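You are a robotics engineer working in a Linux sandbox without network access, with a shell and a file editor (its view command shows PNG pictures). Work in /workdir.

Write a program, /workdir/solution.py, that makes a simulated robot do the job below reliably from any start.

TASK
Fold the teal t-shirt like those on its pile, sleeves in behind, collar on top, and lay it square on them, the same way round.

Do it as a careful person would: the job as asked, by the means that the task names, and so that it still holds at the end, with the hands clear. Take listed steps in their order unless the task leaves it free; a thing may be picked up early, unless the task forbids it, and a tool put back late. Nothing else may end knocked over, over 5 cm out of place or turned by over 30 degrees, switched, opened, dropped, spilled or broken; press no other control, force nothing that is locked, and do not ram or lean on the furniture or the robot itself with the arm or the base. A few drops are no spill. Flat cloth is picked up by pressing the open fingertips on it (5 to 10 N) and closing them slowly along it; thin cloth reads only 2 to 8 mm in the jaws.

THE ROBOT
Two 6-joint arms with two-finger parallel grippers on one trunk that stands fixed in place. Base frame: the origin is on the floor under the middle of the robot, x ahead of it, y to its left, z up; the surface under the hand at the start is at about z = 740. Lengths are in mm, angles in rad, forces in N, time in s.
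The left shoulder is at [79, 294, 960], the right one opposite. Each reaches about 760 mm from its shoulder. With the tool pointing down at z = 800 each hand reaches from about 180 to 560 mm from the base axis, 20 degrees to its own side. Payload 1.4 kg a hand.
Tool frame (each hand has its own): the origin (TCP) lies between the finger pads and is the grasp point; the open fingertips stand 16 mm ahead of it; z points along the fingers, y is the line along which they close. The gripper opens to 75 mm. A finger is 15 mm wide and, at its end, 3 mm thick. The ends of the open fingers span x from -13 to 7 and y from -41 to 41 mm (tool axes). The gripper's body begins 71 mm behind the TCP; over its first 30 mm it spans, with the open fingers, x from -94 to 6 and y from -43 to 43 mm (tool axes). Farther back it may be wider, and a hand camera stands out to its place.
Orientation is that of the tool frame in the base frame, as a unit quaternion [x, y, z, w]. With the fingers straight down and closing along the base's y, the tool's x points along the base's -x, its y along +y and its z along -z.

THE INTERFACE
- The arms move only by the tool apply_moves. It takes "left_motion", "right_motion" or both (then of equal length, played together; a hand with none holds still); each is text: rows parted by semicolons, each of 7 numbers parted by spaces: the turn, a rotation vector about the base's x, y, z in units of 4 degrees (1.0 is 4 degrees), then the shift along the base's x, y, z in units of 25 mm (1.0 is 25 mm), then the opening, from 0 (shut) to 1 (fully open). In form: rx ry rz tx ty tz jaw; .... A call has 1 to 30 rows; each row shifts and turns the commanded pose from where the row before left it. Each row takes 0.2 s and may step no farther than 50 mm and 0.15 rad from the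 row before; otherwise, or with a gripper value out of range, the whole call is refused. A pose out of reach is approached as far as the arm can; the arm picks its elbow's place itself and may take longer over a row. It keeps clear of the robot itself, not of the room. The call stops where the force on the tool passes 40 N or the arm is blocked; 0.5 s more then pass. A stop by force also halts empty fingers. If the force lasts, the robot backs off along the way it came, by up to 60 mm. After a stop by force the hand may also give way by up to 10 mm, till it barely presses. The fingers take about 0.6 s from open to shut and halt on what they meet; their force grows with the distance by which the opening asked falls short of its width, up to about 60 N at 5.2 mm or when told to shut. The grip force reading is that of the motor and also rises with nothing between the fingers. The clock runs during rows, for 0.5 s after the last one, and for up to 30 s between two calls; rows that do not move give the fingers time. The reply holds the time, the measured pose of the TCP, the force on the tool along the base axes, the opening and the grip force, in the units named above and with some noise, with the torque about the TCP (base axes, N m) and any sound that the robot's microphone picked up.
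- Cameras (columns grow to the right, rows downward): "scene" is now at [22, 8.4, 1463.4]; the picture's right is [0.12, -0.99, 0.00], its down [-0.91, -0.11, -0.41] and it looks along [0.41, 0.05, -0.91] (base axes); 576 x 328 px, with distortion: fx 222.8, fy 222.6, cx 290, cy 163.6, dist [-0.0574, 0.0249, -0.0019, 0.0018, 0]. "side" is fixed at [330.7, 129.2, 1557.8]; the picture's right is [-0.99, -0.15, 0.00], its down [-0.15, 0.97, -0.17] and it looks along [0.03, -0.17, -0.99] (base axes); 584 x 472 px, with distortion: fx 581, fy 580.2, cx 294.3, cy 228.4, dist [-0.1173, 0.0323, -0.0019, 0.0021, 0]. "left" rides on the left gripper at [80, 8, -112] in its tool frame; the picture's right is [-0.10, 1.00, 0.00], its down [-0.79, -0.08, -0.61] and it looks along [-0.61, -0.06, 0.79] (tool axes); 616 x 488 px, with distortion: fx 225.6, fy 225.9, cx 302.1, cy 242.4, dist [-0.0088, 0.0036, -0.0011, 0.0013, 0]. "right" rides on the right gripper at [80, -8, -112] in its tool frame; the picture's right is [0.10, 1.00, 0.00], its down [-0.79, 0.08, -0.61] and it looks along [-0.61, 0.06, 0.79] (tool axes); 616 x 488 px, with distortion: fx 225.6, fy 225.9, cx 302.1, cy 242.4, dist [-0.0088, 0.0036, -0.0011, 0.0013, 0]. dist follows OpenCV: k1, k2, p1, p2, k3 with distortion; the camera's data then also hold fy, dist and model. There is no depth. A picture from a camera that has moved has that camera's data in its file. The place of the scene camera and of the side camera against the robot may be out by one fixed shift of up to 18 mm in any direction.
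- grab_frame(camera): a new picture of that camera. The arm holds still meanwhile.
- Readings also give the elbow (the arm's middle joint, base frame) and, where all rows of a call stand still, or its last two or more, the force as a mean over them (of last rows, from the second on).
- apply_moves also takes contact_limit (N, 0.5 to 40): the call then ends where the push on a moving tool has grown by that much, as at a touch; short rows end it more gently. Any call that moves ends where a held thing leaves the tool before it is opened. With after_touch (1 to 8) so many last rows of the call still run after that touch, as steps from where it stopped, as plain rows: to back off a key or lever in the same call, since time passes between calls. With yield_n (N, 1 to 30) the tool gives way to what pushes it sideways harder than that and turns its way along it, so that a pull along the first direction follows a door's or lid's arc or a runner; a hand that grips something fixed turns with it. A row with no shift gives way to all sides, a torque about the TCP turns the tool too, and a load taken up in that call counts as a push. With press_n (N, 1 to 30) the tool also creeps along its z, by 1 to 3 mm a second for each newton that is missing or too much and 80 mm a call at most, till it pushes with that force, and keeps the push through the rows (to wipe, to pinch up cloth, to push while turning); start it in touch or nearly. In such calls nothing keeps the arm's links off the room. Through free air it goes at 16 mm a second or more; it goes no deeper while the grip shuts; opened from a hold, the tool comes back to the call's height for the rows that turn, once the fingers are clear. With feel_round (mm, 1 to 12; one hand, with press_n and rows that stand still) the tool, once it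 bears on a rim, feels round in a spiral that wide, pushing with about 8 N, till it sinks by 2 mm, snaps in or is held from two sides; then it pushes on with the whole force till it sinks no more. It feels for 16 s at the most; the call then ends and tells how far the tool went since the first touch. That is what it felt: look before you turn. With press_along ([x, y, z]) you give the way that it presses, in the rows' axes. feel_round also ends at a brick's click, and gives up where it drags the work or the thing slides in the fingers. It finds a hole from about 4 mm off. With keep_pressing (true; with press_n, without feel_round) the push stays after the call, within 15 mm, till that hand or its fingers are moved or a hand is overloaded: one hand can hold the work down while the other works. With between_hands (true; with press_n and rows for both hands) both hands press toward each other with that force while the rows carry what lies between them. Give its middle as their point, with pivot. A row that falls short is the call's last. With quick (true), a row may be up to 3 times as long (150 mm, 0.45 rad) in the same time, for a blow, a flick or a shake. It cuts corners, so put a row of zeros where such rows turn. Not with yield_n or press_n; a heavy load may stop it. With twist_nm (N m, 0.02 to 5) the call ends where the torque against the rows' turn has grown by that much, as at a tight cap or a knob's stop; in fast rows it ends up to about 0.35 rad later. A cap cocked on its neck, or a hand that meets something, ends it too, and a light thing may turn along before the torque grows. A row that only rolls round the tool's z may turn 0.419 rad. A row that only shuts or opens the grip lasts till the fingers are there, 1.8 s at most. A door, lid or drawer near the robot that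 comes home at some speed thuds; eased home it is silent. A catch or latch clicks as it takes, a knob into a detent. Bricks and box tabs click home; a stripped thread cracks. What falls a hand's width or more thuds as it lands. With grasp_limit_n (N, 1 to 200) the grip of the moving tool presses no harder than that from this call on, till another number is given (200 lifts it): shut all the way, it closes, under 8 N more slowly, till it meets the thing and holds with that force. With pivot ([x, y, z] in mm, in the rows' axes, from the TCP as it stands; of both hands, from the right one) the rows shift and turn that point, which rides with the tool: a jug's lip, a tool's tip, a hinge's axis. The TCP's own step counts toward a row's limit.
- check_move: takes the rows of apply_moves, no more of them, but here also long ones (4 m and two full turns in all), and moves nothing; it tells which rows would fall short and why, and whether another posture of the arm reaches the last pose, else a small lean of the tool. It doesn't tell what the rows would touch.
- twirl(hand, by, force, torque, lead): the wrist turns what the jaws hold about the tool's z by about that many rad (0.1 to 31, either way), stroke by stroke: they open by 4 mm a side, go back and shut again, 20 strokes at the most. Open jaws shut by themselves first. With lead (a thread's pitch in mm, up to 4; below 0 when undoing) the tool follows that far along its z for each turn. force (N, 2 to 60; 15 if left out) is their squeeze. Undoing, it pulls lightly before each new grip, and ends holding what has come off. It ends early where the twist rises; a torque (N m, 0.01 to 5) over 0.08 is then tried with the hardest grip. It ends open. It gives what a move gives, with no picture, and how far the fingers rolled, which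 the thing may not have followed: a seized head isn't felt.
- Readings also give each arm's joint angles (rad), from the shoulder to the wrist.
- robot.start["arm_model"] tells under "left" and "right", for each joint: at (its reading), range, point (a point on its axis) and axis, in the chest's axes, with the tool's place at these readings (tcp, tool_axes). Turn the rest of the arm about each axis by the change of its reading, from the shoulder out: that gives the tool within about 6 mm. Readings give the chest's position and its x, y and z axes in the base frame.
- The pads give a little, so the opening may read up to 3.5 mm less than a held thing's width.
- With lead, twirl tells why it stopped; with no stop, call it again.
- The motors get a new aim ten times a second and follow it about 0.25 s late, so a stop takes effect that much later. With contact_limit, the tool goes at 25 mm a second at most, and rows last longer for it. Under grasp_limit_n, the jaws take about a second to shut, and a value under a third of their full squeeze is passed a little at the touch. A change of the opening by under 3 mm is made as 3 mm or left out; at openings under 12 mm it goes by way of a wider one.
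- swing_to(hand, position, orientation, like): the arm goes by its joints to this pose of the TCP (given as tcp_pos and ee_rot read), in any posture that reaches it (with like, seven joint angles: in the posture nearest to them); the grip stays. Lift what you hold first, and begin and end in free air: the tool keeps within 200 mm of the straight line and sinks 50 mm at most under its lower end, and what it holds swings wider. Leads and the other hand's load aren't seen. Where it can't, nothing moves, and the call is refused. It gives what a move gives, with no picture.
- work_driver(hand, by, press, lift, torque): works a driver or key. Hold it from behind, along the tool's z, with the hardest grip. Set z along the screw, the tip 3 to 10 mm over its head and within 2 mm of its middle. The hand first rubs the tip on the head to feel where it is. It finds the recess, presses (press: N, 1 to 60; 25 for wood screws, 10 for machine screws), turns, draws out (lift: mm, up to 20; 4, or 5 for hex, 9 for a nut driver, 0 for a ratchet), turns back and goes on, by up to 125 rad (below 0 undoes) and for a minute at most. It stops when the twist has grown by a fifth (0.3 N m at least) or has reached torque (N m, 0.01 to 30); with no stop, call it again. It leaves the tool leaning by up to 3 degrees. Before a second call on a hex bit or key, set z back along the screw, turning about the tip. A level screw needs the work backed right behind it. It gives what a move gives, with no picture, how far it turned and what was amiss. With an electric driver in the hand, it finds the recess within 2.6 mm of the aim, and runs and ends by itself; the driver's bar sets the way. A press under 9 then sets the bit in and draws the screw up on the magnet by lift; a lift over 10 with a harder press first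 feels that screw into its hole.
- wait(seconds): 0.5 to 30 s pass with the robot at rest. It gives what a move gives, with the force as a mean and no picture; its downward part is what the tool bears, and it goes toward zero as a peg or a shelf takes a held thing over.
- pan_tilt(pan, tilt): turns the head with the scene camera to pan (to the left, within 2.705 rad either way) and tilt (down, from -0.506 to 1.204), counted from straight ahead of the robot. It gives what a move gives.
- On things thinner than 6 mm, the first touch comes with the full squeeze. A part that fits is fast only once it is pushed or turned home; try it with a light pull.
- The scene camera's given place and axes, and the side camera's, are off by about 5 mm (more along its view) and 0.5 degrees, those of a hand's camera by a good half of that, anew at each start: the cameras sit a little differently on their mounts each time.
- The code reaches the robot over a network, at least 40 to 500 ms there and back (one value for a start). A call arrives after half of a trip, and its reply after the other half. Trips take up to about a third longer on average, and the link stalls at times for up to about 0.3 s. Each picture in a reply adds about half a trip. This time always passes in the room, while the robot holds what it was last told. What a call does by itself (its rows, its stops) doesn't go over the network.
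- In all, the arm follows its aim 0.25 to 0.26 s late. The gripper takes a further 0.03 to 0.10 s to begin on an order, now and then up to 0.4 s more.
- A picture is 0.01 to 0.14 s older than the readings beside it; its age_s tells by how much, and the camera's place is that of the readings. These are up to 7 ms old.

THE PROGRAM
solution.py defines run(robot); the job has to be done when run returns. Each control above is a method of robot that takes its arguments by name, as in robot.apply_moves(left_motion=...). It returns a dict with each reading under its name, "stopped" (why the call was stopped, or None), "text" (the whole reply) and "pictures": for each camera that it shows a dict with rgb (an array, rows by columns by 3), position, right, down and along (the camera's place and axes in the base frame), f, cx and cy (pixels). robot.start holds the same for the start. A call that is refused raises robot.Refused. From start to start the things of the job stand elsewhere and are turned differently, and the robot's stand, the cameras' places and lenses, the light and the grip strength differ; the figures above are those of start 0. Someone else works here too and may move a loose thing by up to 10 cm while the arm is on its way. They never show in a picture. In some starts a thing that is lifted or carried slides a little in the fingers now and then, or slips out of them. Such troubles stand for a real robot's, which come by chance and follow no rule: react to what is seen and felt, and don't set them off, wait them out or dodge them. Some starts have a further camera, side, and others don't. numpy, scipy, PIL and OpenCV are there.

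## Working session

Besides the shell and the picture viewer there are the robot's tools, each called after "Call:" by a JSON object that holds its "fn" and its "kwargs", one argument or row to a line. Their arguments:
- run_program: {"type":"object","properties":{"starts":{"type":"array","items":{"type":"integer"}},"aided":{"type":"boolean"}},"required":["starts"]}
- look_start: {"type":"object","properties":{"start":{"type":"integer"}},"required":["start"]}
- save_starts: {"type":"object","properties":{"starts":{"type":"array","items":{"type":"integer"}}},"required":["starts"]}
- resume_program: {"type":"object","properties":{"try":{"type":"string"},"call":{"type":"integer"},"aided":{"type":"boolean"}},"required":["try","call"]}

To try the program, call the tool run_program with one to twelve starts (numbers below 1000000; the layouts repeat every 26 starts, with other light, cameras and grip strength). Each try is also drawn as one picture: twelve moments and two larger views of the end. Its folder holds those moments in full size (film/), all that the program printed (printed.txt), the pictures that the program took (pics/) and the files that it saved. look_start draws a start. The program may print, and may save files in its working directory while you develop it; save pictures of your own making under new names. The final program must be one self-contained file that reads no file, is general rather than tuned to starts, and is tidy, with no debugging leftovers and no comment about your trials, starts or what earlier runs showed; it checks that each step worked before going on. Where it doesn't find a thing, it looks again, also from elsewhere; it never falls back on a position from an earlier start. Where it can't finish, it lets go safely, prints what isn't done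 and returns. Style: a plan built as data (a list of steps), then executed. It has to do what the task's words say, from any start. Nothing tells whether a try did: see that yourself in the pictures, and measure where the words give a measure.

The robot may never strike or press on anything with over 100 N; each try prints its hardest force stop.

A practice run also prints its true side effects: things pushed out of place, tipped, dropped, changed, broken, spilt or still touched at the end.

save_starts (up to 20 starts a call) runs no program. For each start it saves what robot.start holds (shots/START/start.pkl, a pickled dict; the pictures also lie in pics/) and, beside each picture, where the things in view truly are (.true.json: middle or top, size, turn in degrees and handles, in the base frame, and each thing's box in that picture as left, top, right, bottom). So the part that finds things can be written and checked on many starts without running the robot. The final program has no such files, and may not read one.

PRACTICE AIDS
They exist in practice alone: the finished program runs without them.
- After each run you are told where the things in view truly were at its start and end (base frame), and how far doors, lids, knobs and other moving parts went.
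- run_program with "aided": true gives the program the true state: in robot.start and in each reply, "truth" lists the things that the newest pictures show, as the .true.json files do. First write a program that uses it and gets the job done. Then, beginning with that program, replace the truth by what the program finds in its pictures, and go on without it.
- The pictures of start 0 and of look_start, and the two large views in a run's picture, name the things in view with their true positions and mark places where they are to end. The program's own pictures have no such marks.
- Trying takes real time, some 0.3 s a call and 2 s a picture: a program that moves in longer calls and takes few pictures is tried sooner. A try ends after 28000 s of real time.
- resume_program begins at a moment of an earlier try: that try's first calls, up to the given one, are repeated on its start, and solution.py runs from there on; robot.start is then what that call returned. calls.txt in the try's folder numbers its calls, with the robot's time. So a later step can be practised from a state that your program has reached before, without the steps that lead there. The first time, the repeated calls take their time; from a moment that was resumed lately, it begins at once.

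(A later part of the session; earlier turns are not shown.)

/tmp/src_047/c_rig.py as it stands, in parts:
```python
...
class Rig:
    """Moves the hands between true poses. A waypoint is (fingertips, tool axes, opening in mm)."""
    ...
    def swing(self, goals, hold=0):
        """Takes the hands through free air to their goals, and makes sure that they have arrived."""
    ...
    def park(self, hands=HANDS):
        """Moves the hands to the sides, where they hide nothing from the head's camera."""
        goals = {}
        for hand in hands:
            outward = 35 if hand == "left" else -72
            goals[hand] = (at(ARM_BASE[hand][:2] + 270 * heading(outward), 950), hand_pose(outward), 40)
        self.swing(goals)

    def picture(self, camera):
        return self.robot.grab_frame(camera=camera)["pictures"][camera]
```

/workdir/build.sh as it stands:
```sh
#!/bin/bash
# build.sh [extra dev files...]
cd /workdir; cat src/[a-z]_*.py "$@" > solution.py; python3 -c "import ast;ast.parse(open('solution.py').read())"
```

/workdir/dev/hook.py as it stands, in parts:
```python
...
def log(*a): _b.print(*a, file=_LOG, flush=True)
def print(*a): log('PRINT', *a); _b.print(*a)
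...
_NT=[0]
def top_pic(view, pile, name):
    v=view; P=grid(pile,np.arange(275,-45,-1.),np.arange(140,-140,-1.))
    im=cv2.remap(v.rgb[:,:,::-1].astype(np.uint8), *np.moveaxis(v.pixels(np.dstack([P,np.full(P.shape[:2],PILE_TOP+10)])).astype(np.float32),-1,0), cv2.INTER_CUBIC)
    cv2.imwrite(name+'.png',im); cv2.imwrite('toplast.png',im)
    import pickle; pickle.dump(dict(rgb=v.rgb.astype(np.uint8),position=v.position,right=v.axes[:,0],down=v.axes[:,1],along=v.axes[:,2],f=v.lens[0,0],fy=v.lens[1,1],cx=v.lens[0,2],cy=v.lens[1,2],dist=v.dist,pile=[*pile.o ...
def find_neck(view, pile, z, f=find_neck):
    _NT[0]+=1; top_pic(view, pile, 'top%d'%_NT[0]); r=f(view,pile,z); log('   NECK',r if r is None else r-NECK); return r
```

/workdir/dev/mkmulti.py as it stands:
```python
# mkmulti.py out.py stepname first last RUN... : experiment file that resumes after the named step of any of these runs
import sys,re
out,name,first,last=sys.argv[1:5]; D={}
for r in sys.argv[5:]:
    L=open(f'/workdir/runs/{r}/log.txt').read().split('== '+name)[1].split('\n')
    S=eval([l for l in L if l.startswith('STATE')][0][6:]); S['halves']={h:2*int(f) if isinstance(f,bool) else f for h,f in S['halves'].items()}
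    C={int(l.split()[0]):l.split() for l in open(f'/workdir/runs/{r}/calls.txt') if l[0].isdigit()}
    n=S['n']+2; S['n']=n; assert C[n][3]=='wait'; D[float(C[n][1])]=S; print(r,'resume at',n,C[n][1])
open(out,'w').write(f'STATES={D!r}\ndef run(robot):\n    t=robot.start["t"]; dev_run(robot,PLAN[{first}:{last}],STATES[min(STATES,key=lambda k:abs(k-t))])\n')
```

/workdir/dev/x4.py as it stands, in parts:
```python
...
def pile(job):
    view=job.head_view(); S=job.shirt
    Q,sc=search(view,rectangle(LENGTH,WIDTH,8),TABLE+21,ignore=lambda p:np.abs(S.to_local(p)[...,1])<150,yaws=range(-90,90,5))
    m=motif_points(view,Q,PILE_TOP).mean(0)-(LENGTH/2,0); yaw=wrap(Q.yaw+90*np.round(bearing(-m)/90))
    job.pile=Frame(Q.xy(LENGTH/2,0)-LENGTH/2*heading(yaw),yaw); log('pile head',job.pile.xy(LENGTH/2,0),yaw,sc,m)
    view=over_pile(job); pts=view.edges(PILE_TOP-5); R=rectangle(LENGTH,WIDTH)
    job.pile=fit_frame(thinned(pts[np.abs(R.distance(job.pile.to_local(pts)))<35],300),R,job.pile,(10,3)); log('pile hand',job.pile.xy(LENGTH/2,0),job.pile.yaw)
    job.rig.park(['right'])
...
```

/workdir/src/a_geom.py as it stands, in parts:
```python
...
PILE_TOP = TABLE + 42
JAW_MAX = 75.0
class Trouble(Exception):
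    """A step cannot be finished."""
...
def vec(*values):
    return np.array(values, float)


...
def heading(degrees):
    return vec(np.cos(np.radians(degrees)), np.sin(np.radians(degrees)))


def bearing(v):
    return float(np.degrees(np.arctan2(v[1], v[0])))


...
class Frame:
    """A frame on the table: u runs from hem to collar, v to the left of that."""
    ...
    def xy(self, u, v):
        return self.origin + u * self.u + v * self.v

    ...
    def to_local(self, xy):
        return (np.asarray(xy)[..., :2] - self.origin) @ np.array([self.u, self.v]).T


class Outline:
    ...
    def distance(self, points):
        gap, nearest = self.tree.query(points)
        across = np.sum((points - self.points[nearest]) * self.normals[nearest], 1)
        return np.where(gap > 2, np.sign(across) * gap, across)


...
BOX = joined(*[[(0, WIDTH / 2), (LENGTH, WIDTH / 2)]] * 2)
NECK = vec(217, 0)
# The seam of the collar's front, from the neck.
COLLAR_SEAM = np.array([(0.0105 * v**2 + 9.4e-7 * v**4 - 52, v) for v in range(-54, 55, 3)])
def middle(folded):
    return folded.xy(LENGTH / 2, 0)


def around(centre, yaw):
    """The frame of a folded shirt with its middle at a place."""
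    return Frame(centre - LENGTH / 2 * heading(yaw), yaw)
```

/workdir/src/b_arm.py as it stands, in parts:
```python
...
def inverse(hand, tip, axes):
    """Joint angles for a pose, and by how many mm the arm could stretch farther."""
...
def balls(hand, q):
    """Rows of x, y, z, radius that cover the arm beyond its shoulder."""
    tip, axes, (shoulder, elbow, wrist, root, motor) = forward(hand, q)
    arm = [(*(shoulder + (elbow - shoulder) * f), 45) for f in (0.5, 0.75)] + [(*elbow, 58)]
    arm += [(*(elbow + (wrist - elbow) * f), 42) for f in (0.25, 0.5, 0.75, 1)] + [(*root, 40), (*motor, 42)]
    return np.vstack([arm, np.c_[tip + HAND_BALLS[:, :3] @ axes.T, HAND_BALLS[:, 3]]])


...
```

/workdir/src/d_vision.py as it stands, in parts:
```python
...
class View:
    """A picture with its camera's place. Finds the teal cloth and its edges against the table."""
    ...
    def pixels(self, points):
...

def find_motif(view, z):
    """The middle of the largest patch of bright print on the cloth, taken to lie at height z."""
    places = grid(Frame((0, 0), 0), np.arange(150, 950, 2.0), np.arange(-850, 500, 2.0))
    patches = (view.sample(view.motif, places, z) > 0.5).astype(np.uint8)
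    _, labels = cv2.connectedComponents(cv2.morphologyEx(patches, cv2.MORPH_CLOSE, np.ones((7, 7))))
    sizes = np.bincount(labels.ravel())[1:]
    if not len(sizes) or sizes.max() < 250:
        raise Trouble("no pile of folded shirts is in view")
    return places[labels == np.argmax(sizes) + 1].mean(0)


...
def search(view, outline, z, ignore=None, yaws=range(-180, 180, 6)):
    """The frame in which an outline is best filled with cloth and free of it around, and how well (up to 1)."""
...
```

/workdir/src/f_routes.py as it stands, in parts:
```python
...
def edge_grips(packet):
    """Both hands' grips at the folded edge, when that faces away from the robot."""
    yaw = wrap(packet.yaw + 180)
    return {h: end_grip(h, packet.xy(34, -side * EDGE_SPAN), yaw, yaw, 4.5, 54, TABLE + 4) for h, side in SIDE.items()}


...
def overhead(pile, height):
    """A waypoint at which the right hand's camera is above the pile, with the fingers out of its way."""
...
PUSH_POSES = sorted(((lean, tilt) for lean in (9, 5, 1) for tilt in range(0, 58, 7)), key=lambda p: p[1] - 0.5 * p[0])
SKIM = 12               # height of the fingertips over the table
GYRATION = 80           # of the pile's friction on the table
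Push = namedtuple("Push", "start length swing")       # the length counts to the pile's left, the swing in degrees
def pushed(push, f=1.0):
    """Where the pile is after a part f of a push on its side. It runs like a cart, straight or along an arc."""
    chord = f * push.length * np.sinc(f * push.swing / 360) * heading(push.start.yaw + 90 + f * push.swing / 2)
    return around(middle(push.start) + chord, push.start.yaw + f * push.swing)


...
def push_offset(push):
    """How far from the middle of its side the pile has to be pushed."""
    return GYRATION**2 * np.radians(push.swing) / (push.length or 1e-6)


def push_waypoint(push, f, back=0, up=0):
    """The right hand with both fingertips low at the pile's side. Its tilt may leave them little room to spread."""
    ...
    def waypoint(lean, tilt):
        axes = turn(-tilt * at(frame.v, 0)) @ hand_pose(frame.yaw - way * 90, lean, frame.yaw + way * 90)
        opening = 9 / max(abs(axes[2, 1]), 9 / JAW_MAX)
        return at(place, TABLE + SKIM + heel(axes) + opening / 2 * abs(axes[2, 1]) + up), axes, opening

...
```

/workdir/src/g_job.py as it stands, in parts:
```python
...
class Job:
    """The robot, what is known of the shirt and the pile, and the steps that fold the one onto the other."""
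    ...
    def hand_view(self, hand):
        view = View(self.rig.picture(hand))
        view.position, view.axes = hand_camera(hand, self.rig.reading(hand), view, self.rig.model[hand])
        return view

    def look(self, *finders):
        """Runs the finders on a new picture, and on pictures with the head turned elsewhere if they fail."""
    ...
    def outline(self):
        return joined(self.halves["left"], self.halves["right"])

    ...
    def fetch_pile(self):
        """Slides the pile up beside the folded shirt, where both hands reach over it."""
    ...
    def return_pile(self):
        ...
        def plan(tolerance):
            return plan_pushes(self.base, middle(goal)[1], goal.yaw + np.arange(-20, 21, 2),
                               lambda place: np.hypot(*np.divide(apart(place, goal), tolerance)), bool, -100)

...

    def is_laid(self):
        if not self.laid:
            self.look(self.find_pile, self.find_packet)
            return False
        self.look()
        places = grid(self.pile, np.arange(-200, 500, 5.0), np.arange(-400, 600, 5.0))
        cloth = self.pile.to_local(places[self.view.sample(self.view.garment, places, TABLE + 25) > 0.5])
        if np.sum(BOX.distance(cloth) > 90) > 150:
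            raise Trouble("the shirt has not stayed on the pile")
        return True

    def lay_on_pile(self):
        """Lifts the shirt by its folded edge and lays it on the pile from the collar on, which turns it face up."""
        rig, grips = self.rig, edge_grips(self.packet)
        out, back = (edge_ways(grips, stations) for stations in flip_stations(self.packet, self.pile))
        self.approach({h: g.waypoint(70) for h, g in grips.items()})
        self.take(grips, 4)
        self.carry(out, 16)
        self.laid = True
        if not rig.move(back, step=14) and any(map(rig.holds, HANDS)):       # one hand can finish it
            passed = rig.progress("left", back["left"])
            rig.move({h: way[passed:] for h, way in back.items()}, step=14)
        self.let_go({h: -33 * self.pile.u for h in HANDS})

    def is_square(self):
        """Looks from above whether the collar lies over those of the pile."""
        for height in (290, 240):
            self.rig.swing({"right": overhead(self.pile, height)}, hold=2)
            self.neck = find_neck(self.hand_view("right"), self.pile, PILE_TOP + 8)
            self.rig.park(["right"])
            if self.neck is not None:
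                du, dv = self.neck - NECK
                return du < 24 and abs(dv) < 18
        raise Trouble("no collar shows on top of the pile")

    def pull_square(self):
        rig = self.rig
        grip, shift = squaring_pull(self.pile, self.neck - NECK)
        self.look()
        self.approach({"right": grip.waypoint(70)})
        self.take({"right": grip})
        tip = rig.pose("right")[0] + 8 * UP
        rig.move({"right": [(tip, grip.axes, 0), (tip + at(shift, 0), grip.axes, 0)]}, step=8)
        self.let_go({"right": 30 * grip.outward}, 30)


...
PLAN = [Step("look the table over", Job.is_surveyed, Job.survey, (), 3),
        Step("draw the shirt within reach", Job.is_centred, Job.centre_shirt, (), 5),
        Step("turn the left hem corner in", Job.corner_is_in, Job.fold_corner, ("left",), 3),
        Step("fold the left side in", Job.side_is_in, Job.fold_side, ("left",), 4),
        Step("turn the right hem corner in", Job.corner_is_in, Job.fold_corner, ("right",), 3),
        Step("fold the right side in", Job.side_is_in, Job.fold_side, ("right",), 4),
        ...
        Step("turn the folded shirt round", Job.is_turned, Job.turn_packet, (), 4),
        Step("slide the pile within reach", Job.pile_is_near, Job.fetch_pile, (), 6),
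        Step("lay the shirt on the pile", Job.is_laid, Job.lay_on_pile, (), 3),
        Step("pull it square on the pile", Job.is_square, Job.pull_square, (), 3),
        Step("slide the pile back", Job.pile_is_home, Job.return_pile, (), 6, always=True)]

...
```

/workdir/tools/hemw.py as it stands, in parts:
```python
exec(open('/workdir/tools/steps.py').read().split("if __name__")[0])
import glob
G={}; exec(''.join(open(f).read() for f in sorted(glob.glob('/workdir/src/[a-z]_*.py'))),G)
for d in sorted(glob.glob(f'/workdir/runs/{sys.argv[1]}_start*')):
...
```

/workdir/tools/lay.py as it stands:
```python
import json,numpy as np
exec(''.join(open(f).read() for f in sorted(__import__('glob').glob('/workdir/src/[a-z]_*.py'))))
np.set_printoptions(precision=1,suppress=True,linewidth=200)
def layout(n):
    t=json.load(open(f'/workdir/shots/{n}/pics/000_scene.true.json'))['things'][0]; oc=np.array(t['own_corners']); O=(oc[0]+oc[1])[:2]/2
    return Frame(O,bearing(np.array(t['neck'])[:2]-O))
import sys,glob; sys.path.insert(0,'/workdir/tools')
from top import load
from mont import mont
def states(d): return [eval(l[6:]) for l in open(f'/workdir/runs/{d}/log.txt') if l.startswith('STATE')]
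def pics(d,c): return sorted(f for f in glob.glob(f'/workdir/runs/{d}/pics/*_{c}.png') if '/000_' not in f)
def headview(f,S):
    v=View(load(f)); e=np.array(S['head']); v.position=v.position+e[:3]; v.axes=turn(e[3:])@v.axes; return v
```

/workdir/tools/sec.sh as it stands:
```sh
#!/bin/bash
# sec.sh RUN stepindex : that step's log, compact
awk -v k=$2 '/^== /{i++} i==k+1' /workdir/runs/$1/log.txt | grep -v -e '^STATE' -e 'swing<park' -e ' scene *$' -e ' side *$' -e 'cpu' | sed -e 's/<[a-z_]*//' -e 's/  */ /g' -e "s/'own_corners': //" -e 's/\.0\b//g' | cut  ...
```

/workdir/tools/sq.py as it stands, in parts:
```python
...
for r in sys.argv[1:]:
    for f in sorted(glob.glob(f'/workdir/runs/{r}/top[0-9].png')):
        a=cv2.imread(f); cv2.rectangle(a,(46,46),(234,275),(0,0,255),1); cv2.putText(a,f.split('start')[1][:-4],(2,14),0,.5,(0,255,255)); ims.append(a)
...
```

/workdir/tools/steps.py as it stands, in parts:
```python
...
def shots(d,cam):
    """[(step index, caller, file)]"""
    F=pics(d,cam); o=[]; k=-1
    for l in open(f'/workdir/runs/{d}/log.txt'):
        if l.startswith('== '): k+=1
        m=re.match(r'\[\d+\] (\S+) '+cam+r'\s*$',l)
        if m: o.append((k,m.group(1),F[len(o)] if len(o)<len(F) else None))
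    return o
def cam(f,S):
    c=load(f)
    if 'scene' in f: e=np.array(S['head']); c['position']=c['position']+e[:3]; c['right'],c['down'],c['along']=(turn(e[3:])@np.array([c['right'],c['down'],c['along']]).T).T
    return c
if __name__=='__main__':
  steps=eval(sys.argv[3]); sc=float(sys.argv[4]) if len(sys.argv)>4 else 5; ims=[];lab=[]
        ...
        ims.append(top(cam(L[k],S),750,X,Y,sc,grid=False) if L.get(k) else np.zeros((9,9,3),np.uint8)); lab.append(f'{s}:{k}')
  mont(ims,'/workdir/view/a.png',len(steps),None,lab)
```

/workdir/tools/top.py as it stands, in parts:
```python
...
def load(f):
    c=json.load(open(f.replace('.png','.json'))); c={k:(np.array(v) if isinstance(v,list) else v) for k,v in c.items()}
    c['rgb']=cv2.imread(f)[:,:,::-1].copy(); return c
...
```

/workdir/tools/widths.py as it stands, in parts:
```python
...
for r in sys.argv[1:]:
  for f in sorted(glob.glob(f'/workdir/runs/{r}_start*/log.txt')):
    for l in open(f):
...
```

View /workdir/runs/050_start130/film.png

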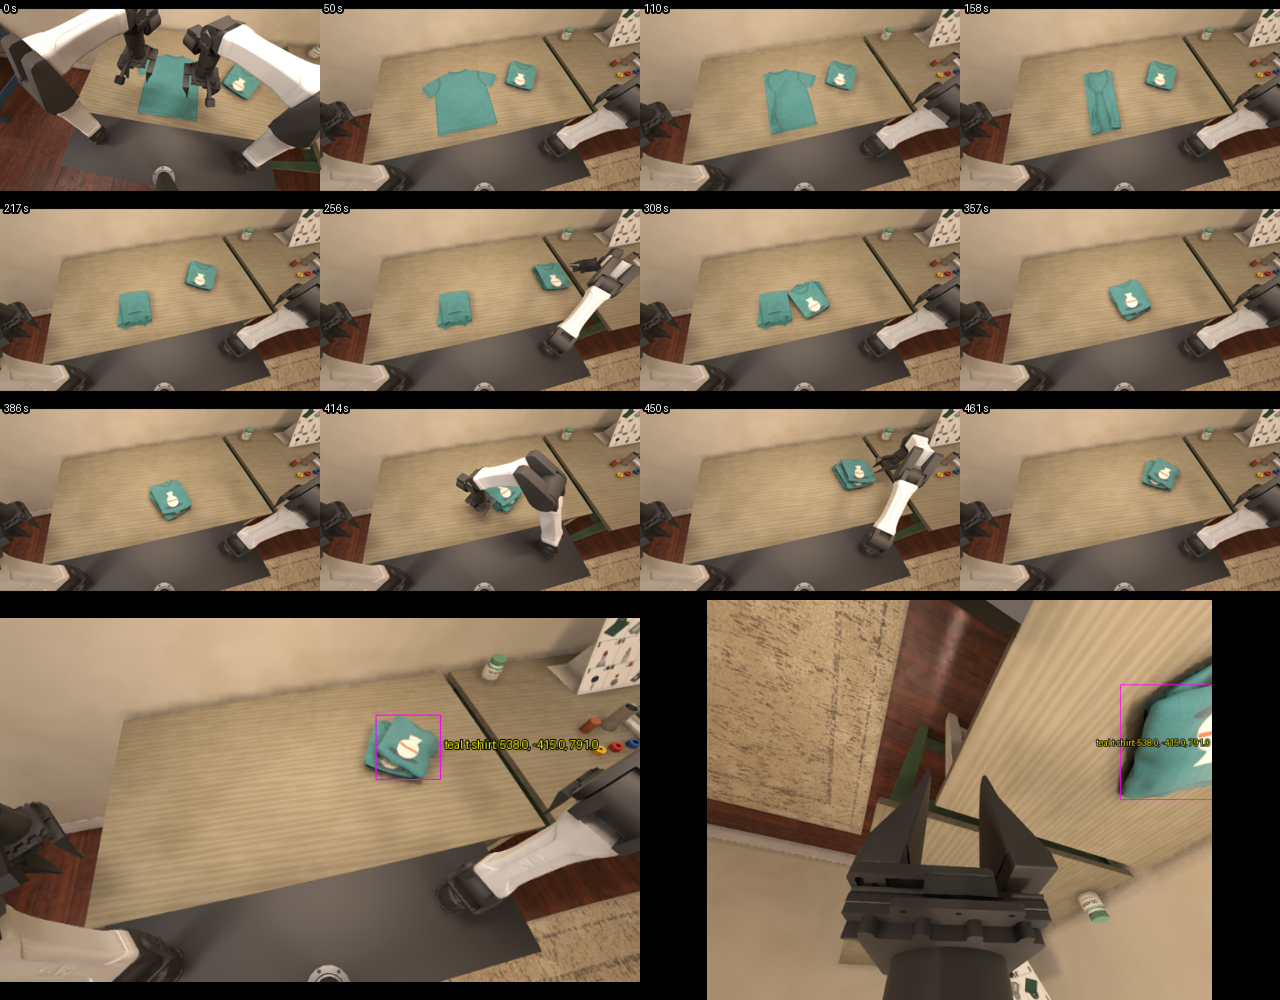

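```bash
cd /workdir && cat > tools/ret.py <<'E'
# ret.py RUN stepidx : zoomed head pictures of the pile through a step
exec(open('/workdir/tools/steps.py').read().split("if __name__")[0])
import glob
G={}; exec(''.join(open(f).read() for f in sorted(glob.glob('/workdir/src/[a-z]_*.py'))),G)
d=sys.argv[1]; S=states(d)[0]; ims=[]
for i,w,f in shots(d,'scene'):
    if i in eval(sys.argv[2]) and re.search(sys.argv[3],w):
        v=G['View'](cam(f,S))
        try: m=G['find_motif'](v,795)
        except Exception: continue
        x,y=v.pixels(np.array([[m[0]+35,m[1],780.]]))[0].astype(int)
        a=cv2.resize(cv2.imread(f)[max(0,y-45):y+45,x-50:x+50],(300,270),interpolation=cv2.INTER_CUBIC); cv2.putText(a,f'{i} '+f.split('/')[-1][:3]+w[9:18],(2,14),0,.5,(0,255,255)); ims.append(a)
n=min(5,len(ims)); ims+=[0*ims[0]]*(-len(ims)%n)
cv2.imwrite('/workdir/view/a.png',np.vstack([np.hstack(ims[i:i+n]) for i in range(0,len(ims),n)]))
E
python3 tools/ret.py 050_start130 '[9,10,11]' 'look'; tools/sec.sh 050_start130 8 190 | grep "est \|push_pile.*r[12][0-9] " | cut -c1-130;  tools/sec.sh 050_start130 10 190 | cut -c1-130 | grep "pinch\|pull\|let_go"
```

```text
 est shirt [246. 29.] -2; packet [514. 65.] -184; pile [ 534. -393.] -33; base [ 563. -403.] -34
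[157] push_pile t=228 |r15 [ 554 -386 754] e[1 3 2] F[2 2 4] w74.4 g0
 est shirt [246. 29.] -2; packet [514. 65.] -184; pile [ 501. -463.] -25; base [ 522. -464.] -25; home [ 563. -403.] -34
[164] push_pile t=245 |r19 [ 473 -499 750] e[-1 2 -4] F[-0 0 -0] w74.4 g0
 est shirt [246. 29.] -2; packet [514. 65.] -184; pile [ 485. -589.] -3; base [ 500. -591.] -5; home [ 563. -403.] -34
[171] push_pile t=261 |r17 [ 524 -601 755] e[ 0 -4 -2] F[ 2 -3 0] w25.2 g0
 est shirt [246. 29.] -2; packet [514. 65.] -185; pile [ 486. -496.] 7; base [ 499. -501.] 5; home [ 563. -403.] -34
[178] push_pile t=273 |r12 [ 503 -517 753] e[ 0 -7 1] F[-3 -2 4] w74.4 g0
 est shirt [246. 29.] -2; packet [514. 65.] -184; pile [ 482. -412.] 5; base [ 498. -422.] 2; home [ 563. -403.] -34
[185] push_pile t=289 |r27 [ 513 -319 754] e[ 1 -8 -0] F[ 1 -3 5] w74.4 g1
 est shirt [246. 29.] -2; packet [514. 65.] -184; pile [ 442. -256.] 19; base [ 449. -255.] 34; home [ 563. -403.] -34
[192] push_pile t=303 |r19 [ 384 -260 751] e[-2 -3 -3] F[-1 -1 0] w75.2 g0
 est shirt [246. 29.] -2; packet [514. 63.] -185; pile [ 414. -149.] 4; base [ 424. -138.] 19; home [ 563. -403.] -34
 est shirt [246. 29.] -2; packet [514. 63.] -185; pile [ 414. -149.] 4; base [ 424. -138.] 19; home [ 563. -403.] -34
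== pull it square on the pile
[223] pinch t=361 |r1 [ 486 -206 812] e[-3 -3 -5] F[ 0 -0 0] w42.4 g0
[224] pinch t=362 |r2 [ 486 -207 789] e[-3 -3 -5] F[ 1 -0 2] w42.4 g0
[225] pinch t=364 |r4 [ 485 -206 784] e[ -4 -3 -10] F[1 0 5] w42.4 g0
[226] pinch t=366 |r8 [ 484 -193 783] e[ -4 -9 -11] F[-1 -3 7] w4.4 g60
[227] pull_square t=367 |r4 [ 484 -205 786] e[-5 -1 -3] F[-2 0 0] w4.4 g60
[228] let_go t=368 |r1 [ 484 -207 786] e[-5 -3 -3] F[ 1 -1 1] w29.6 g0
[229] let_go t=370 |r8 [ 486 -238 869] e[-4 -4 -6] F[-0 0 -2] w29.6 g0
```

View /workdir/view/a.png

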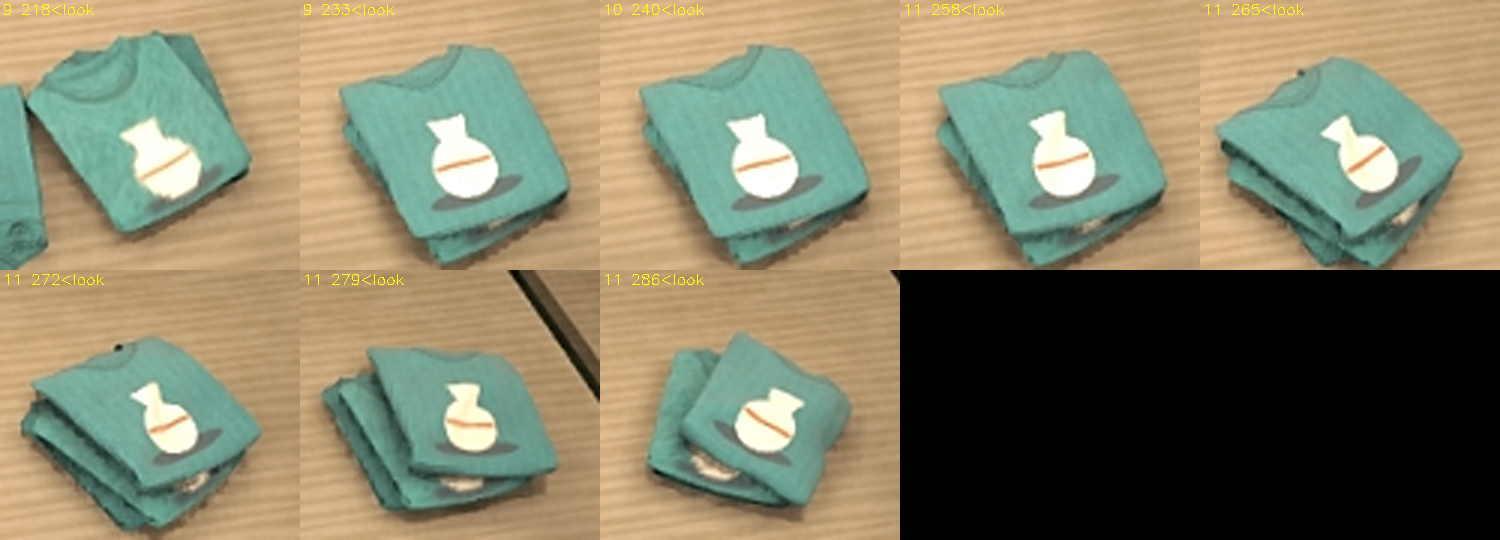

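```bash
cd /workdir && cat > tools/end.py <<'E'
# end.py NNN... : the pile at the end, zoomed, from the last head picture (works without the log)
import sys,glob,json,cv2,numpy as np
G={}; exec(''.join(open(f).read() for f in sorted(glob.glob('/workdir/src/[a-z]_*.py'))),G)
ims=[]
for r in sys.argv[1:]:
  for d in sorted(glob.glob(f'/workdir/runs/{r}_start*' if '_' not in r else f'/workdir/runs/{r}'),key=lambda d:int(d.split('start')[1])):
    f=sorted(glob.glob(d+'/pics/*scene.png'))[-1]; c=json.load(open(f[:-3]+'json')); c['rgb']=cv2.imread(f)[...,::-1]; v=G['View'](c)
    try: m=G['find_motif'](v,795)
    except Exception: m=(450,-450)
    P=G['grid'](G['Frame'](m,0),np.arange(205,-125,-1.5),np.arange(160,-160,-1.5))
    a=cv2.remap(cv2.imread(f),*np.moveaxis(v.pixels(np.dstack([P,np.full(P.shape[:2],785.)])).astype(np.float32),-1,0),cv2.INTER_CUBIC)
    cv2.putText(a,d.split('/')[-1].replace('_start',':'),(2,14),0,.5,(0,255,255)); ims.append(a)
n=min(6,len(ims)); ims+=[0*ims[0]]*(-len(ims)%n)
cv2.imwrite('/workdir/view/a.png',np.vstack([np.hstack(ims[i:i+n]) for i in range(0,len(ims),n)]))
E
python3 tools/end.py 047 050
```

```text
(no output)
```

View /workdir/view/a.png

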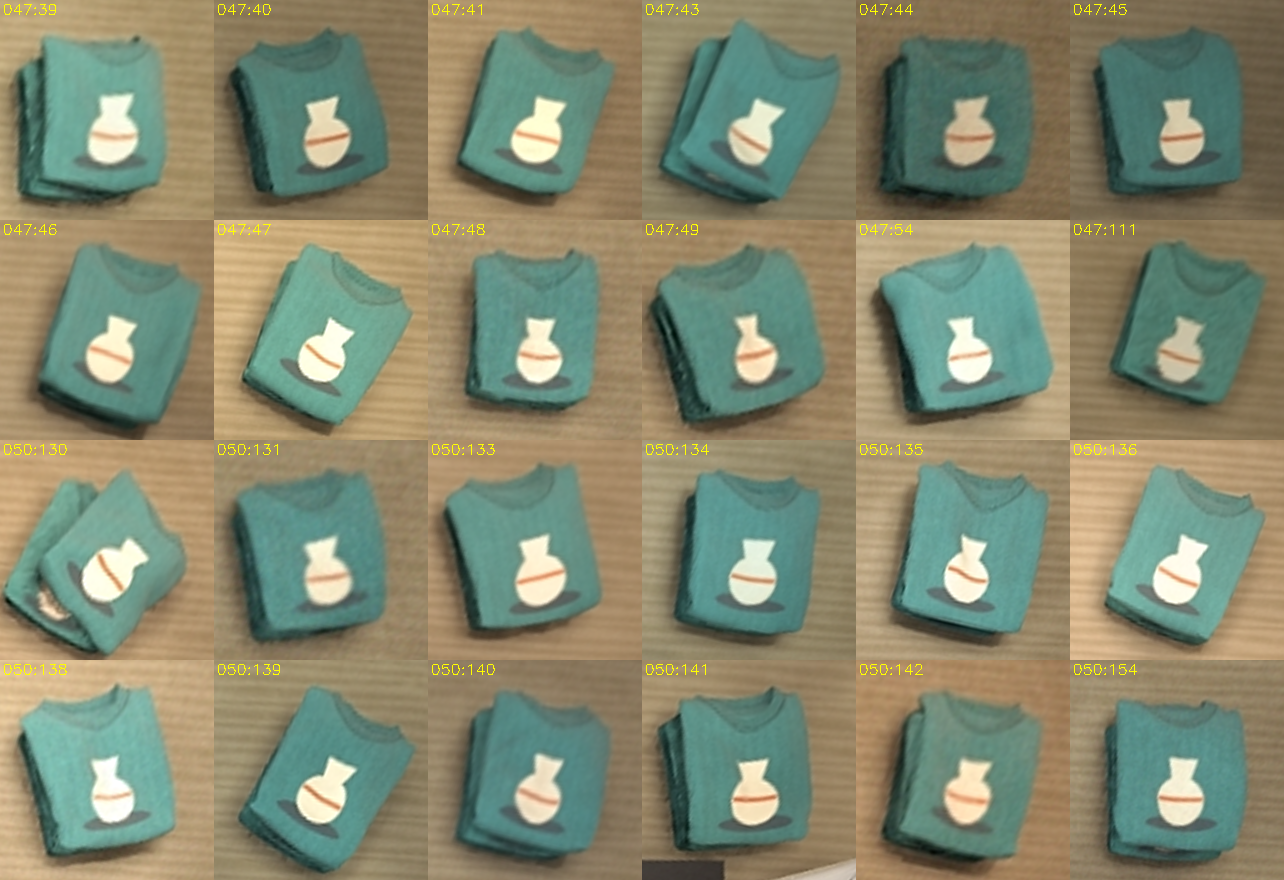

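```bash
cd /workdir && cat > tools/pushposes.py <<'E'
import glob,sys
exec(''.join(open(f).read() for f in sorted(glob.glob('/workdir/src/[a-z]_*.py'))))
exec(open('/workdir/dev/fake.py').read().split("if __name__")[0])
class J(Job):
    def __init__(s): pass
    def push_pile(s,plan):
        if not plan: print('none'); return
        p=plan[0]; o='n%d len %4.0f swing %3.0f off %3.0f ->%s %3.0f:'%(len(plan),p.length,p.swing,push_offset(p),middle(pushed(p)).round(),pushed(p).yaw)
        for f in np.linspace(0,1,5):
            t,a,w=push_waypoint(p,f); F=pushed(p,f); B=balls('right',inverse('right',t,a)[0]); over=BOX.distance(F.to_local(B[:,:2]))<B[:,3]
            o+=' (l%.0f t%.0f h%.0f)'%(np.degrees(np.arcsin(np.sign(p.length)*a[:2,2]@F.v)),np.degrees(np.arctan2(a[:2,2]@F.u,-a[2,2])),np.min((B[:,2]-B[:,3])[over])-740 if over.any() else 999)
        print(o)
j=J(); j.home=around(vec(563,-403),-34)
for b in ((411,-142,17),(441,-218,36),(523,-333,20),(539,-459,-1)):
    j.base=around(vec(*b[:2]),b[2]); j.return_pile()
j.packet=Frame((514,65),-184)
for b in ((563,-403,-34),(522,-464,-25),(500,-591,-5),(499,-501,5),(498,-422,2),(449,-255,34)):
    j.base=around(vec(*b[:2]),b[2]); j.fetch_pile()
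E
python3 tools/pushposes.py; ls runs/050_start130/pics | sed -n '262,275p' | paste -sd' '
```

```text
n3 len  -70 swing  24 off -38 ->[ 445. -203.]  41: (l9 t-0 h140) (l9 t0 h140) (l9 t0 h140) (l9 t-0 h140) (l9 t-0 h140)
n3 len -140 swing -12 off  10 ->[ 511. -339.]  24: (l9 t0 h140) (l9 t0 h140) (l9 t-0 h140) (l9 t0 h140) (l9 t0 h140)
n2 len -140 swing -24 off  19 ->[ 542. -471.]  -4: (l9 t0 h140) (l9 t-0 h140) (l9 t-0 h140) (l9 t0 h140) (l9 t0 h140)
n1 len   70 swing -33 off -53 ->[ 560. -393.] -34: (l5 t7 h137) (l9 t-0 h140) (l9 t-0 h140) (l9 t0 h140) (l9 t0 h140)
n3 len -140 swing  12 off -10 ->[ 497. -526.] -22: (l5 t21 h129) (l5 t14 h134) (l9 t7 h143) (l5 t0 h134) (l9 t0 h140)
n2 len -140 swing  24 off -19 ->[ 491. -599.]  -1: (l5 t0 h134) (l9 t-0 h140) (l9 t0 h140) (l9 t0 h140) (l9 t-0 h140)
n2 len  190 swing  24 off  14 ->[ 477. -404.]  19: (l1 t35 h107) (l1 t28 h116) (l1 t21 h123) (l1 t14 h128) (l1 t7 h131)
n1 len  347 swing   5 off   2 ->[ 454. -157.]  10: (l1 t21 h123) (l9 t7 h143) (l9 t-0 h140) (l9 t0 h140) (l9 t-0 h140)
n2 len  190 swing  36 off  21 ->[ 434. -246.]  38: (l1 t7 h131) (l5 t7 h137) (l1 t-0 h128) (l5 t-0 h134) (l9 t0 h140)
n1 len  104 swing -32 off -34 ->[ 417. -157.]   2: (l9 t-0 h140) (l9 t0 h140) (l9 t-0 h140) (l9 t-0 h140) (l9 t-0 h140)
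```

```bash
cd /workdir && python3 dev/mkmulti.py dev/x18.py "pull it" 11 12 050_start130 && cat >> dev/x18.py <<'E'
_play=Rig.play
def play(self, rows, **o):
    n=len(next(iter(rows.values()))); ok=True
    for i in range(0,n,7):
        ok=_play(self,{h:r[i:i+7] for h,r in rows.items()},**o); keep=self.reply
        if self.aim['right'][0][1]>-450 or self.aim['right'][0][2]<900:
            self.picture('scene'); T=self.robot.r.wait(seconds=.5).get('truth',[]); self.robot.n+=1
            for t in T:
                if t['name']=='teal t-shirt': log('   T',t['centre'],t['neck'],t['top_z'],t['own_corners'][2:])
                elif t['name'].startswith('folded'): log('   P',t['centre'],t['yaw']+90)
        if not ok: break
    return ok
Rig.play=play
PLAN[11]=PLAN[11]._replace(tries=3)
E
./build.sh dev/hook.py dev/x18.py
```

```text
050_start130 resume at 235 385.6
```

Call:
{"fn": "resume_program", "kwargs": {
  "try": "050_start130",
  "call": 235,
  "aided": true
}}

```text
start 130: the program ran to its end; ended at 497 s after 108 calls; force stops 0; side effects: tee pile was pushed out of place; picture: runs/051_start130/film.png
truly, at the start (base frame, mm): teal t-shirt middle [473.0, 32.0, 742.0], its own corners (two of the hem, then the upper outer ends) [[245.0, -138.0, 742.0], [239.0, 195.0, 742.0], [583.0, 287.0, 743.0], [592.0, -218.0, 743.0]], the middle of its top edge [676.0, 36.0, 742.0], 100% lying open
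truly, at the end (base frame, mm): teal t-shirt middle [542.0, -497.0, 793.0], its own corners (two of the hem, then the upper outer ends) [[625.0, -456.0, 788.0], [625.0, -527.0, 793.0], [579.0, -447.0, 802.0], [592.0, -550.0, 796.0]], the middle of its top edge [658.0, -493.0, 775.0], 28% lying open; folded teal t-shirt middle [532.0, -468.0, 771.0], turned -78.0 degrees
FAILED slide the pile back
```

```bash
cd /workdir; python3 - <<'E'
import re
o=''
for l in open('/workdir/runs/051_start130/log.txt'):
    m=re.match(r'\[\d+\] (\S+) +t=(\d+) \|r\d+ (\[.*?\])',l)
    if m: print(o); o=f'{m[1][:14]:14} {m[2]} {m[3]}'
    elif l.startswith(('   T','   P')): o+=l.rstrip().replace('.0','').replace(',','')[2:50]
    elif ' est ' in l: o+='\n'+l[l.index('pile'):].rstrip()
print(o)
E
```

```text
pile [ 413. -149.] 4; base [ 424. -138.] 19; home [ 563. -403.] -34
pile [ 411. -142.] 17; base [ 411. -142.] 17; home [ 563. -403.] -34
swing<approach 389 [ 288 -499  918]
swing<approach 391 [ 390 -349  883] T [412 -147 795] [524 -131 774] 817 [[441 -92 8 P [433 -154 750] 6 P [403 -138 771] 19
swing<approach 394 [ 391 -147  845] T [412 -147 795] [524 -131 774] 817 [[441 -92 8 P [403 -138 771] 19 P [433 -154 750] 6
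swing<approach 397 [331 -34 822] T [412 -147 795] [524 -131 774] 817 [[441 -92 8 P [403 -138 771] 19 P [433 -154 750] 6
push_pile<retu 399 [332 -33 752] T [412 -147 795] [524 -131 774] 817 [[441 -92 8 P [403 -138 771] 19 P [433 -154 750] 6
push_pile<retu 403 [340 -82 749] T [418 -172 794] [530 -149 774] 816 [[445 -116  P [408 -163 771] 22 P [436 -163 750] 7
push_pile<retu 406 [ 341 -123  748] T [433 -201 794] [539 -160 773] 816 [[450 -141  P [420 -192 771] 31 P [444 -185 750] 14
push_pile<retu 408 [ 346 -153  749] T [447 -221 794] [546 -167 772] 816 [[457 -159  P [431 -212 771] 38 P [454 -207 750] 21
push_pile<retu 412 [ 330 -138  833] T [447 -221 794] [546 -167 772] 816 [[457 -159  P [431 -212 771] 38 P [454 -207 750] 21
swing<park     415 [ 364 -284  859] T [447 -221 794] [546 -167 772] 816 [[457 -159  P [431 -212 771] 38 P [454 -207 750] 21
swing<park     418 [ 326 -417  888] T [447 -221 794] [546 -167 772] 816 [[457 -159  P [431 -212 771] 38 P [454 -207 750] 21
swing<park     421 [ 244 -510  914]
swing<park     423 [ 139 -560  944]
pile [ 444. -218.] 36; base [ 441. -217.] 36; home [ 563. -403.] -34
swing<approach 426 [ 253 -519  915]
swing<approach 428 [ 350 -424  883] T [447 -221 794] [546 -167 772] 816 [[457 -159  P [431 -212 771] 38 P [454 -207 750] 21
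swing<approach 431 [ 399 -279  852] T [447 -221 794] [546 -167 772] 816 [[457 -159  P [431 -212 771] 38 P [454 -207 750] 21
swing<approach 435 [ 369 -109  819] T [447 -221 794] [546 -167 772] 816 [[457 -159  P [431 -212 771] 38 P [454 -207 750] 21
swing<approach 436 [ 369 -110  819] T [447 -221 794] [546 -167 772] 816 [[457 -159  P [431 -212 771] 38 P [454 -207 750] 21
push_pile<retu 439 [ 370 -110  750] T [447 -221 794] [546 -167 772] 816 [[457 -159  P [431 -212 771] 38 P [454 -207 750] 21
push_pile<retu 442 [ 411 -159  749] T [482 -264 794] [581 -210 772] 816 [[491 -202  P [478 -243 750] 28 P [463 -252 771] 39
push_pile<retu 446 [ 449 -207  749] T [513 -317 794] [618 -272 773] 816 [[528 -257  P [508 -292 750] 25 P [494 -301 771] 34
push_pile<retu 448 [ 474 -245  749] T [532 -358 794] [640 -320 773] 816 [[552 -298  P [529 -330 750] 21 P [514 -340 771] 30
push_pile<retu 451 [ 466 -224  834] T [532 -358 794] [640 -320 773] 816 [[552 -298  P [514 -340 771] 30 P [529 -330 750] 21
swing<park     454 [ 421 -392  868] T [532 -358 794] [640 -320 773] 816 [[552 -298  P [514 -340 771] 30 P [529 -330 750] 21
swing<park     458 [ 324 -503  897]
swing<park     460 [ 213 -554  926]
swing<park     461 [ 138 -561  946]
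pile [ 527. -363.] 19; base [ 526. -333.] 19; home [ 563. -403.] -34
swing<approach 464 [ 258 -550  918]
swing<approach 466 [ 385 -473  887] T [532 -358 794] [640 -320 773] 816 [[552 -298  P [514 -340 771] 30 P [529 -330 750] 21
swing<approach 469 [ 479 -323  848] T [532 -358 794] [640 -320 773] 816 [[552 -298  P [514 -340 771] 30 P [529 -330 750] 21
swing<approach 472 [ 498 -207  819] T [532 -358 794] [640 -320 773] 816 [[552 -298  P [514 -340 771] 30 P [529 -330 750] 21
push_pile<retu 474 [ 500 -208  750] T [532 -358 794] [640 -320 773] 816 [[552 -298  P [529 -330 750] 21 P [514 -340 771] 30
push_pile<retu 477 [ 529 -264  752] T [535 -396 794] [647 -371 773] 816 [[562 -339  P [537 -354 750] 16 P [519 -373 771] 22
push_pile<retu 480 [ 557 -325  752] T [543 -454 794] [658 -441 774] 816 [[575 -401  P [551 -407 750] 10 P [530 -428 771] 17
push_pile<retu 483 [ 570 -370  752] T [542 -497 793] [658 -494 775] 816 [[579 -447  P [555 -450 750] 5 P [532 -468 771] 12
push_pile<retu 486 [ 570 -352  838] T [542 -497 793] [658 -493 775] 816 [[579 -447  P [555 -450 750] 5 P [532 -468 771] 12
swing<park     490 [ 445 -516  886] T [542 -497 793] [658 -493 775] 816 [[579 -447  P [532 -468 771] 12 P [555 -450 750] 5
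swing<park     493 [ 286 -580  923]
swing<park     495 [ 156 -566  943]
swing<park     495 [ 141 -560  945]
pile [ 541. -499.] 4; base [ 541. -459.] 4; home [ 563. -403.] -34
pile [ 541. -499.] 4; base [ 541. -459.] 4; home [ 563. -403.] -34
```

```bash
cd /workdir && python3 - <<'E'
def sub(f,a,b):
    f=f if '/' in f else 'src/'+f; s=open(f).read(); assert s.count(a)==1,(f,a); open(f,'w').write(s.replace(a,b))
sub('f_routes.py','''SKIM = 12               # height of the fingertips over the table
''','''SKIM, STAGGER = 10, 7   # the lower fingertip over the table, and the other over that: both meet the lower shirt
''')
sub('f_routes.py','opening = 9 / max(abs(axes[2, 1]), 9 / JAW_MAX)','opening = STAGGER / max(abs(axes[2, 1]), STAGGER / JAW_MAX)')
s=open('src/g_job.py').read()
a=s.index('    def is_square(self):'); b=s.index('    def pull_square(self):')
s=s[:a]+'''    def is_square(self):
        self.neck = self.look_down(PILE_TOP + 8)[1]
        du, dv = self.neck - NECK
        return du < 24 and abs(dv) < 18

'''+s[b:]
s=s.replace('''    def is_laid(self):
        if not self.laid:
            self.look(self.find_pile, self.find_packet)
            return False
''','''    def look_down(self, z):
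        """A hand's picture of the pile from above, and the u and v of the neck that shows on top, at height z."""
        for height in (290, 240):
            self.rig.swing({"right": overhead(self.pile, height)}, hold=2)
            view = self.hand_view("right")
            self.rig.park(["right"])
            neck = find_neck(view, self.pile, z)
            if neck is not None:
                return view, neck
        raise Trouble("no collar shows on top of the pile")

    def sight_pile(self):
        """Takes the frame of the pile's upper shirt from its collar and print, which tell it better than the outline."""
        with suppress(Trouble):
            view, neck = self.look_down(PILE_TOP)
            neck = self.pile.xy(*neck)
            along = neck - find_motif(view, PILE_TOP)
            if abs(np.linalg.norm(along) - MOTIF_TO_NECK) < 20:
                self.pile = Frame(neck - NECK[0] * heading(bearing(along)), bearing(along))

    def is_laid(self):
        if not self.laid:
            self.look(self.find_pile, self.find_packet)
            return False
''')
s=s.replace('''        rig, grips = self.rig, edge_grips(self.packet)
        out, back''','''        self.sight_pile()
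        rig, grips = self.rig, edge_grips(self.packet)
        out, back''')
open('src/g_job.py','w').write(s)
sub('a_geom.py','NECK = vec(217, 0)\n','NECK, MOTIF_TO_NECK = vec(216, 0), 147\n')
sub('dev/hook.py',"_NT[0]+=1; top_pic(view, pile, 'top%d'%_NT[0]);","_NT[0]+=z>PILE_TOP; top_pic(view, pile, 'top%d'%(_NT[0] if z>PILE_TOP else 0));")
open('dev/hook.py','a').write('''def _sight(job, f=Job.sight_pile):
    p=job.pile; f(job); job.rig.picture('scene'); T=job.rig.robot.r.wait(seconds=0.5).get('truth',[]); job.rig.robot.n+=1
    log('   SIGHT head',middle(p),round(p.yaw,1),'hand',middle(job.pile),round(job.pile.yaw,1),'true',[(t['centre'],t['yaw']+90) for t in T if t['name'].startswith('folded')])
Job.sight_pile=_sight
''')
E
awk 'length>120{print FILENAME":"FNR}' src/*.py; python3 - <<'E'
import pickle,glob
exec(''.join(open(f).read() for f in sorted(glob.glob('/workdir/src/[a-z]_*.py'))))
p=pickle.load(open('/workdir/runs/045_start15/top1.pkl','rb')); v=View(p); F=Frame(p['pile'][:2],p['pile'][2]); n=find_neck(v,F,PILE_TOP); m=F.to_local(find_motif(v,PILE_TOP)); print(n,m,np.linalg.norm(n-m))
E
sed -i 's/for k in (.head_view.,/for k in ("sight_pile","head_view",/' tools/dry.py; timeout 570 python3 tools/dry.py 0 13 20 10 18 12 2>&1 | cut -c60-330
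```

```text
src/g_job.py:442
[213.   2.] [65.70886701 -1.13662344] 147.32452702578357
  |0 513 (513 -476 -27 w19)(476 -611 -3 w75)(479 -521 0 w12)(478 -431 2 w28)(450 -162 10 w75) |0 54  |4 503  |0 324 (476 -227 34 w75)(528 -355 10 w75)(509 -492 -26 w57)(565 -389 -31 w75)
 |1 549 (516 -442 14 w12)(495 -354 12 w19)(456 -162 10 w75) |1 54  |7 503  |1 340 (526 -540 11 w75)
  |0 523 (552 -519 -13 w19)(555 -430 9 w14)(528 -344 26 w14)(482 -267 35 w19)(443 -162 6 w75) |1 54  |7 505  |0 243 (415 -99 42 w75)(508 -203 42 w75)(555 -255 42 w75)(596 -334 12 w14)(591 -423 -18 w14)
  |1 547 (508 -379 10 w28)(478 -295 28 w28)(437 -162 6 w75) |0 54  |4 505  |2 332 (480 -294 30 w75)(509 -479 -12 w75)
 |-5 548 (435 -515 -12 w12)(441 -162 10 w75) |0 54  |4 502  |4 338 (446 -231 -2 w75)(439 -595 0 w75)
  |1 549 (477 -478 0 w28)(452 -162 10 w57) |1 54  |2 503  |8 339 (459 -576 -8 w75)
```

```bash
cd /workdir && sed -i 's/"""Takes the frame of the pile.s upper shirt from its collar and print, which tell it better than the outline."""/"""Takes the upper shirt'"'"'s frame from its collar and print: the pile'"'"'s outline mixes it with the lower one."""/; s/Job.fetch_pile, (), 6)/Job.fetch_pile, (), 9)/; s/Job.return_pile, (), 6, always/Job.return_pile, (), 9, always/' src/g_job.py && awk 'length>120{print FILENAME":"FNR}' src/*.py; grep -n "(), 9" src/g_job.py; ./build.sh dev/hook.py
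```

```text
503:        Step("slide the pile within reach", Job.pile_is_near, Job.fetch_pile, (), 9),
506:        Step("slide the pile back", Job.pile_is_home, Job.return_pile, (), 9, always=True)]
```

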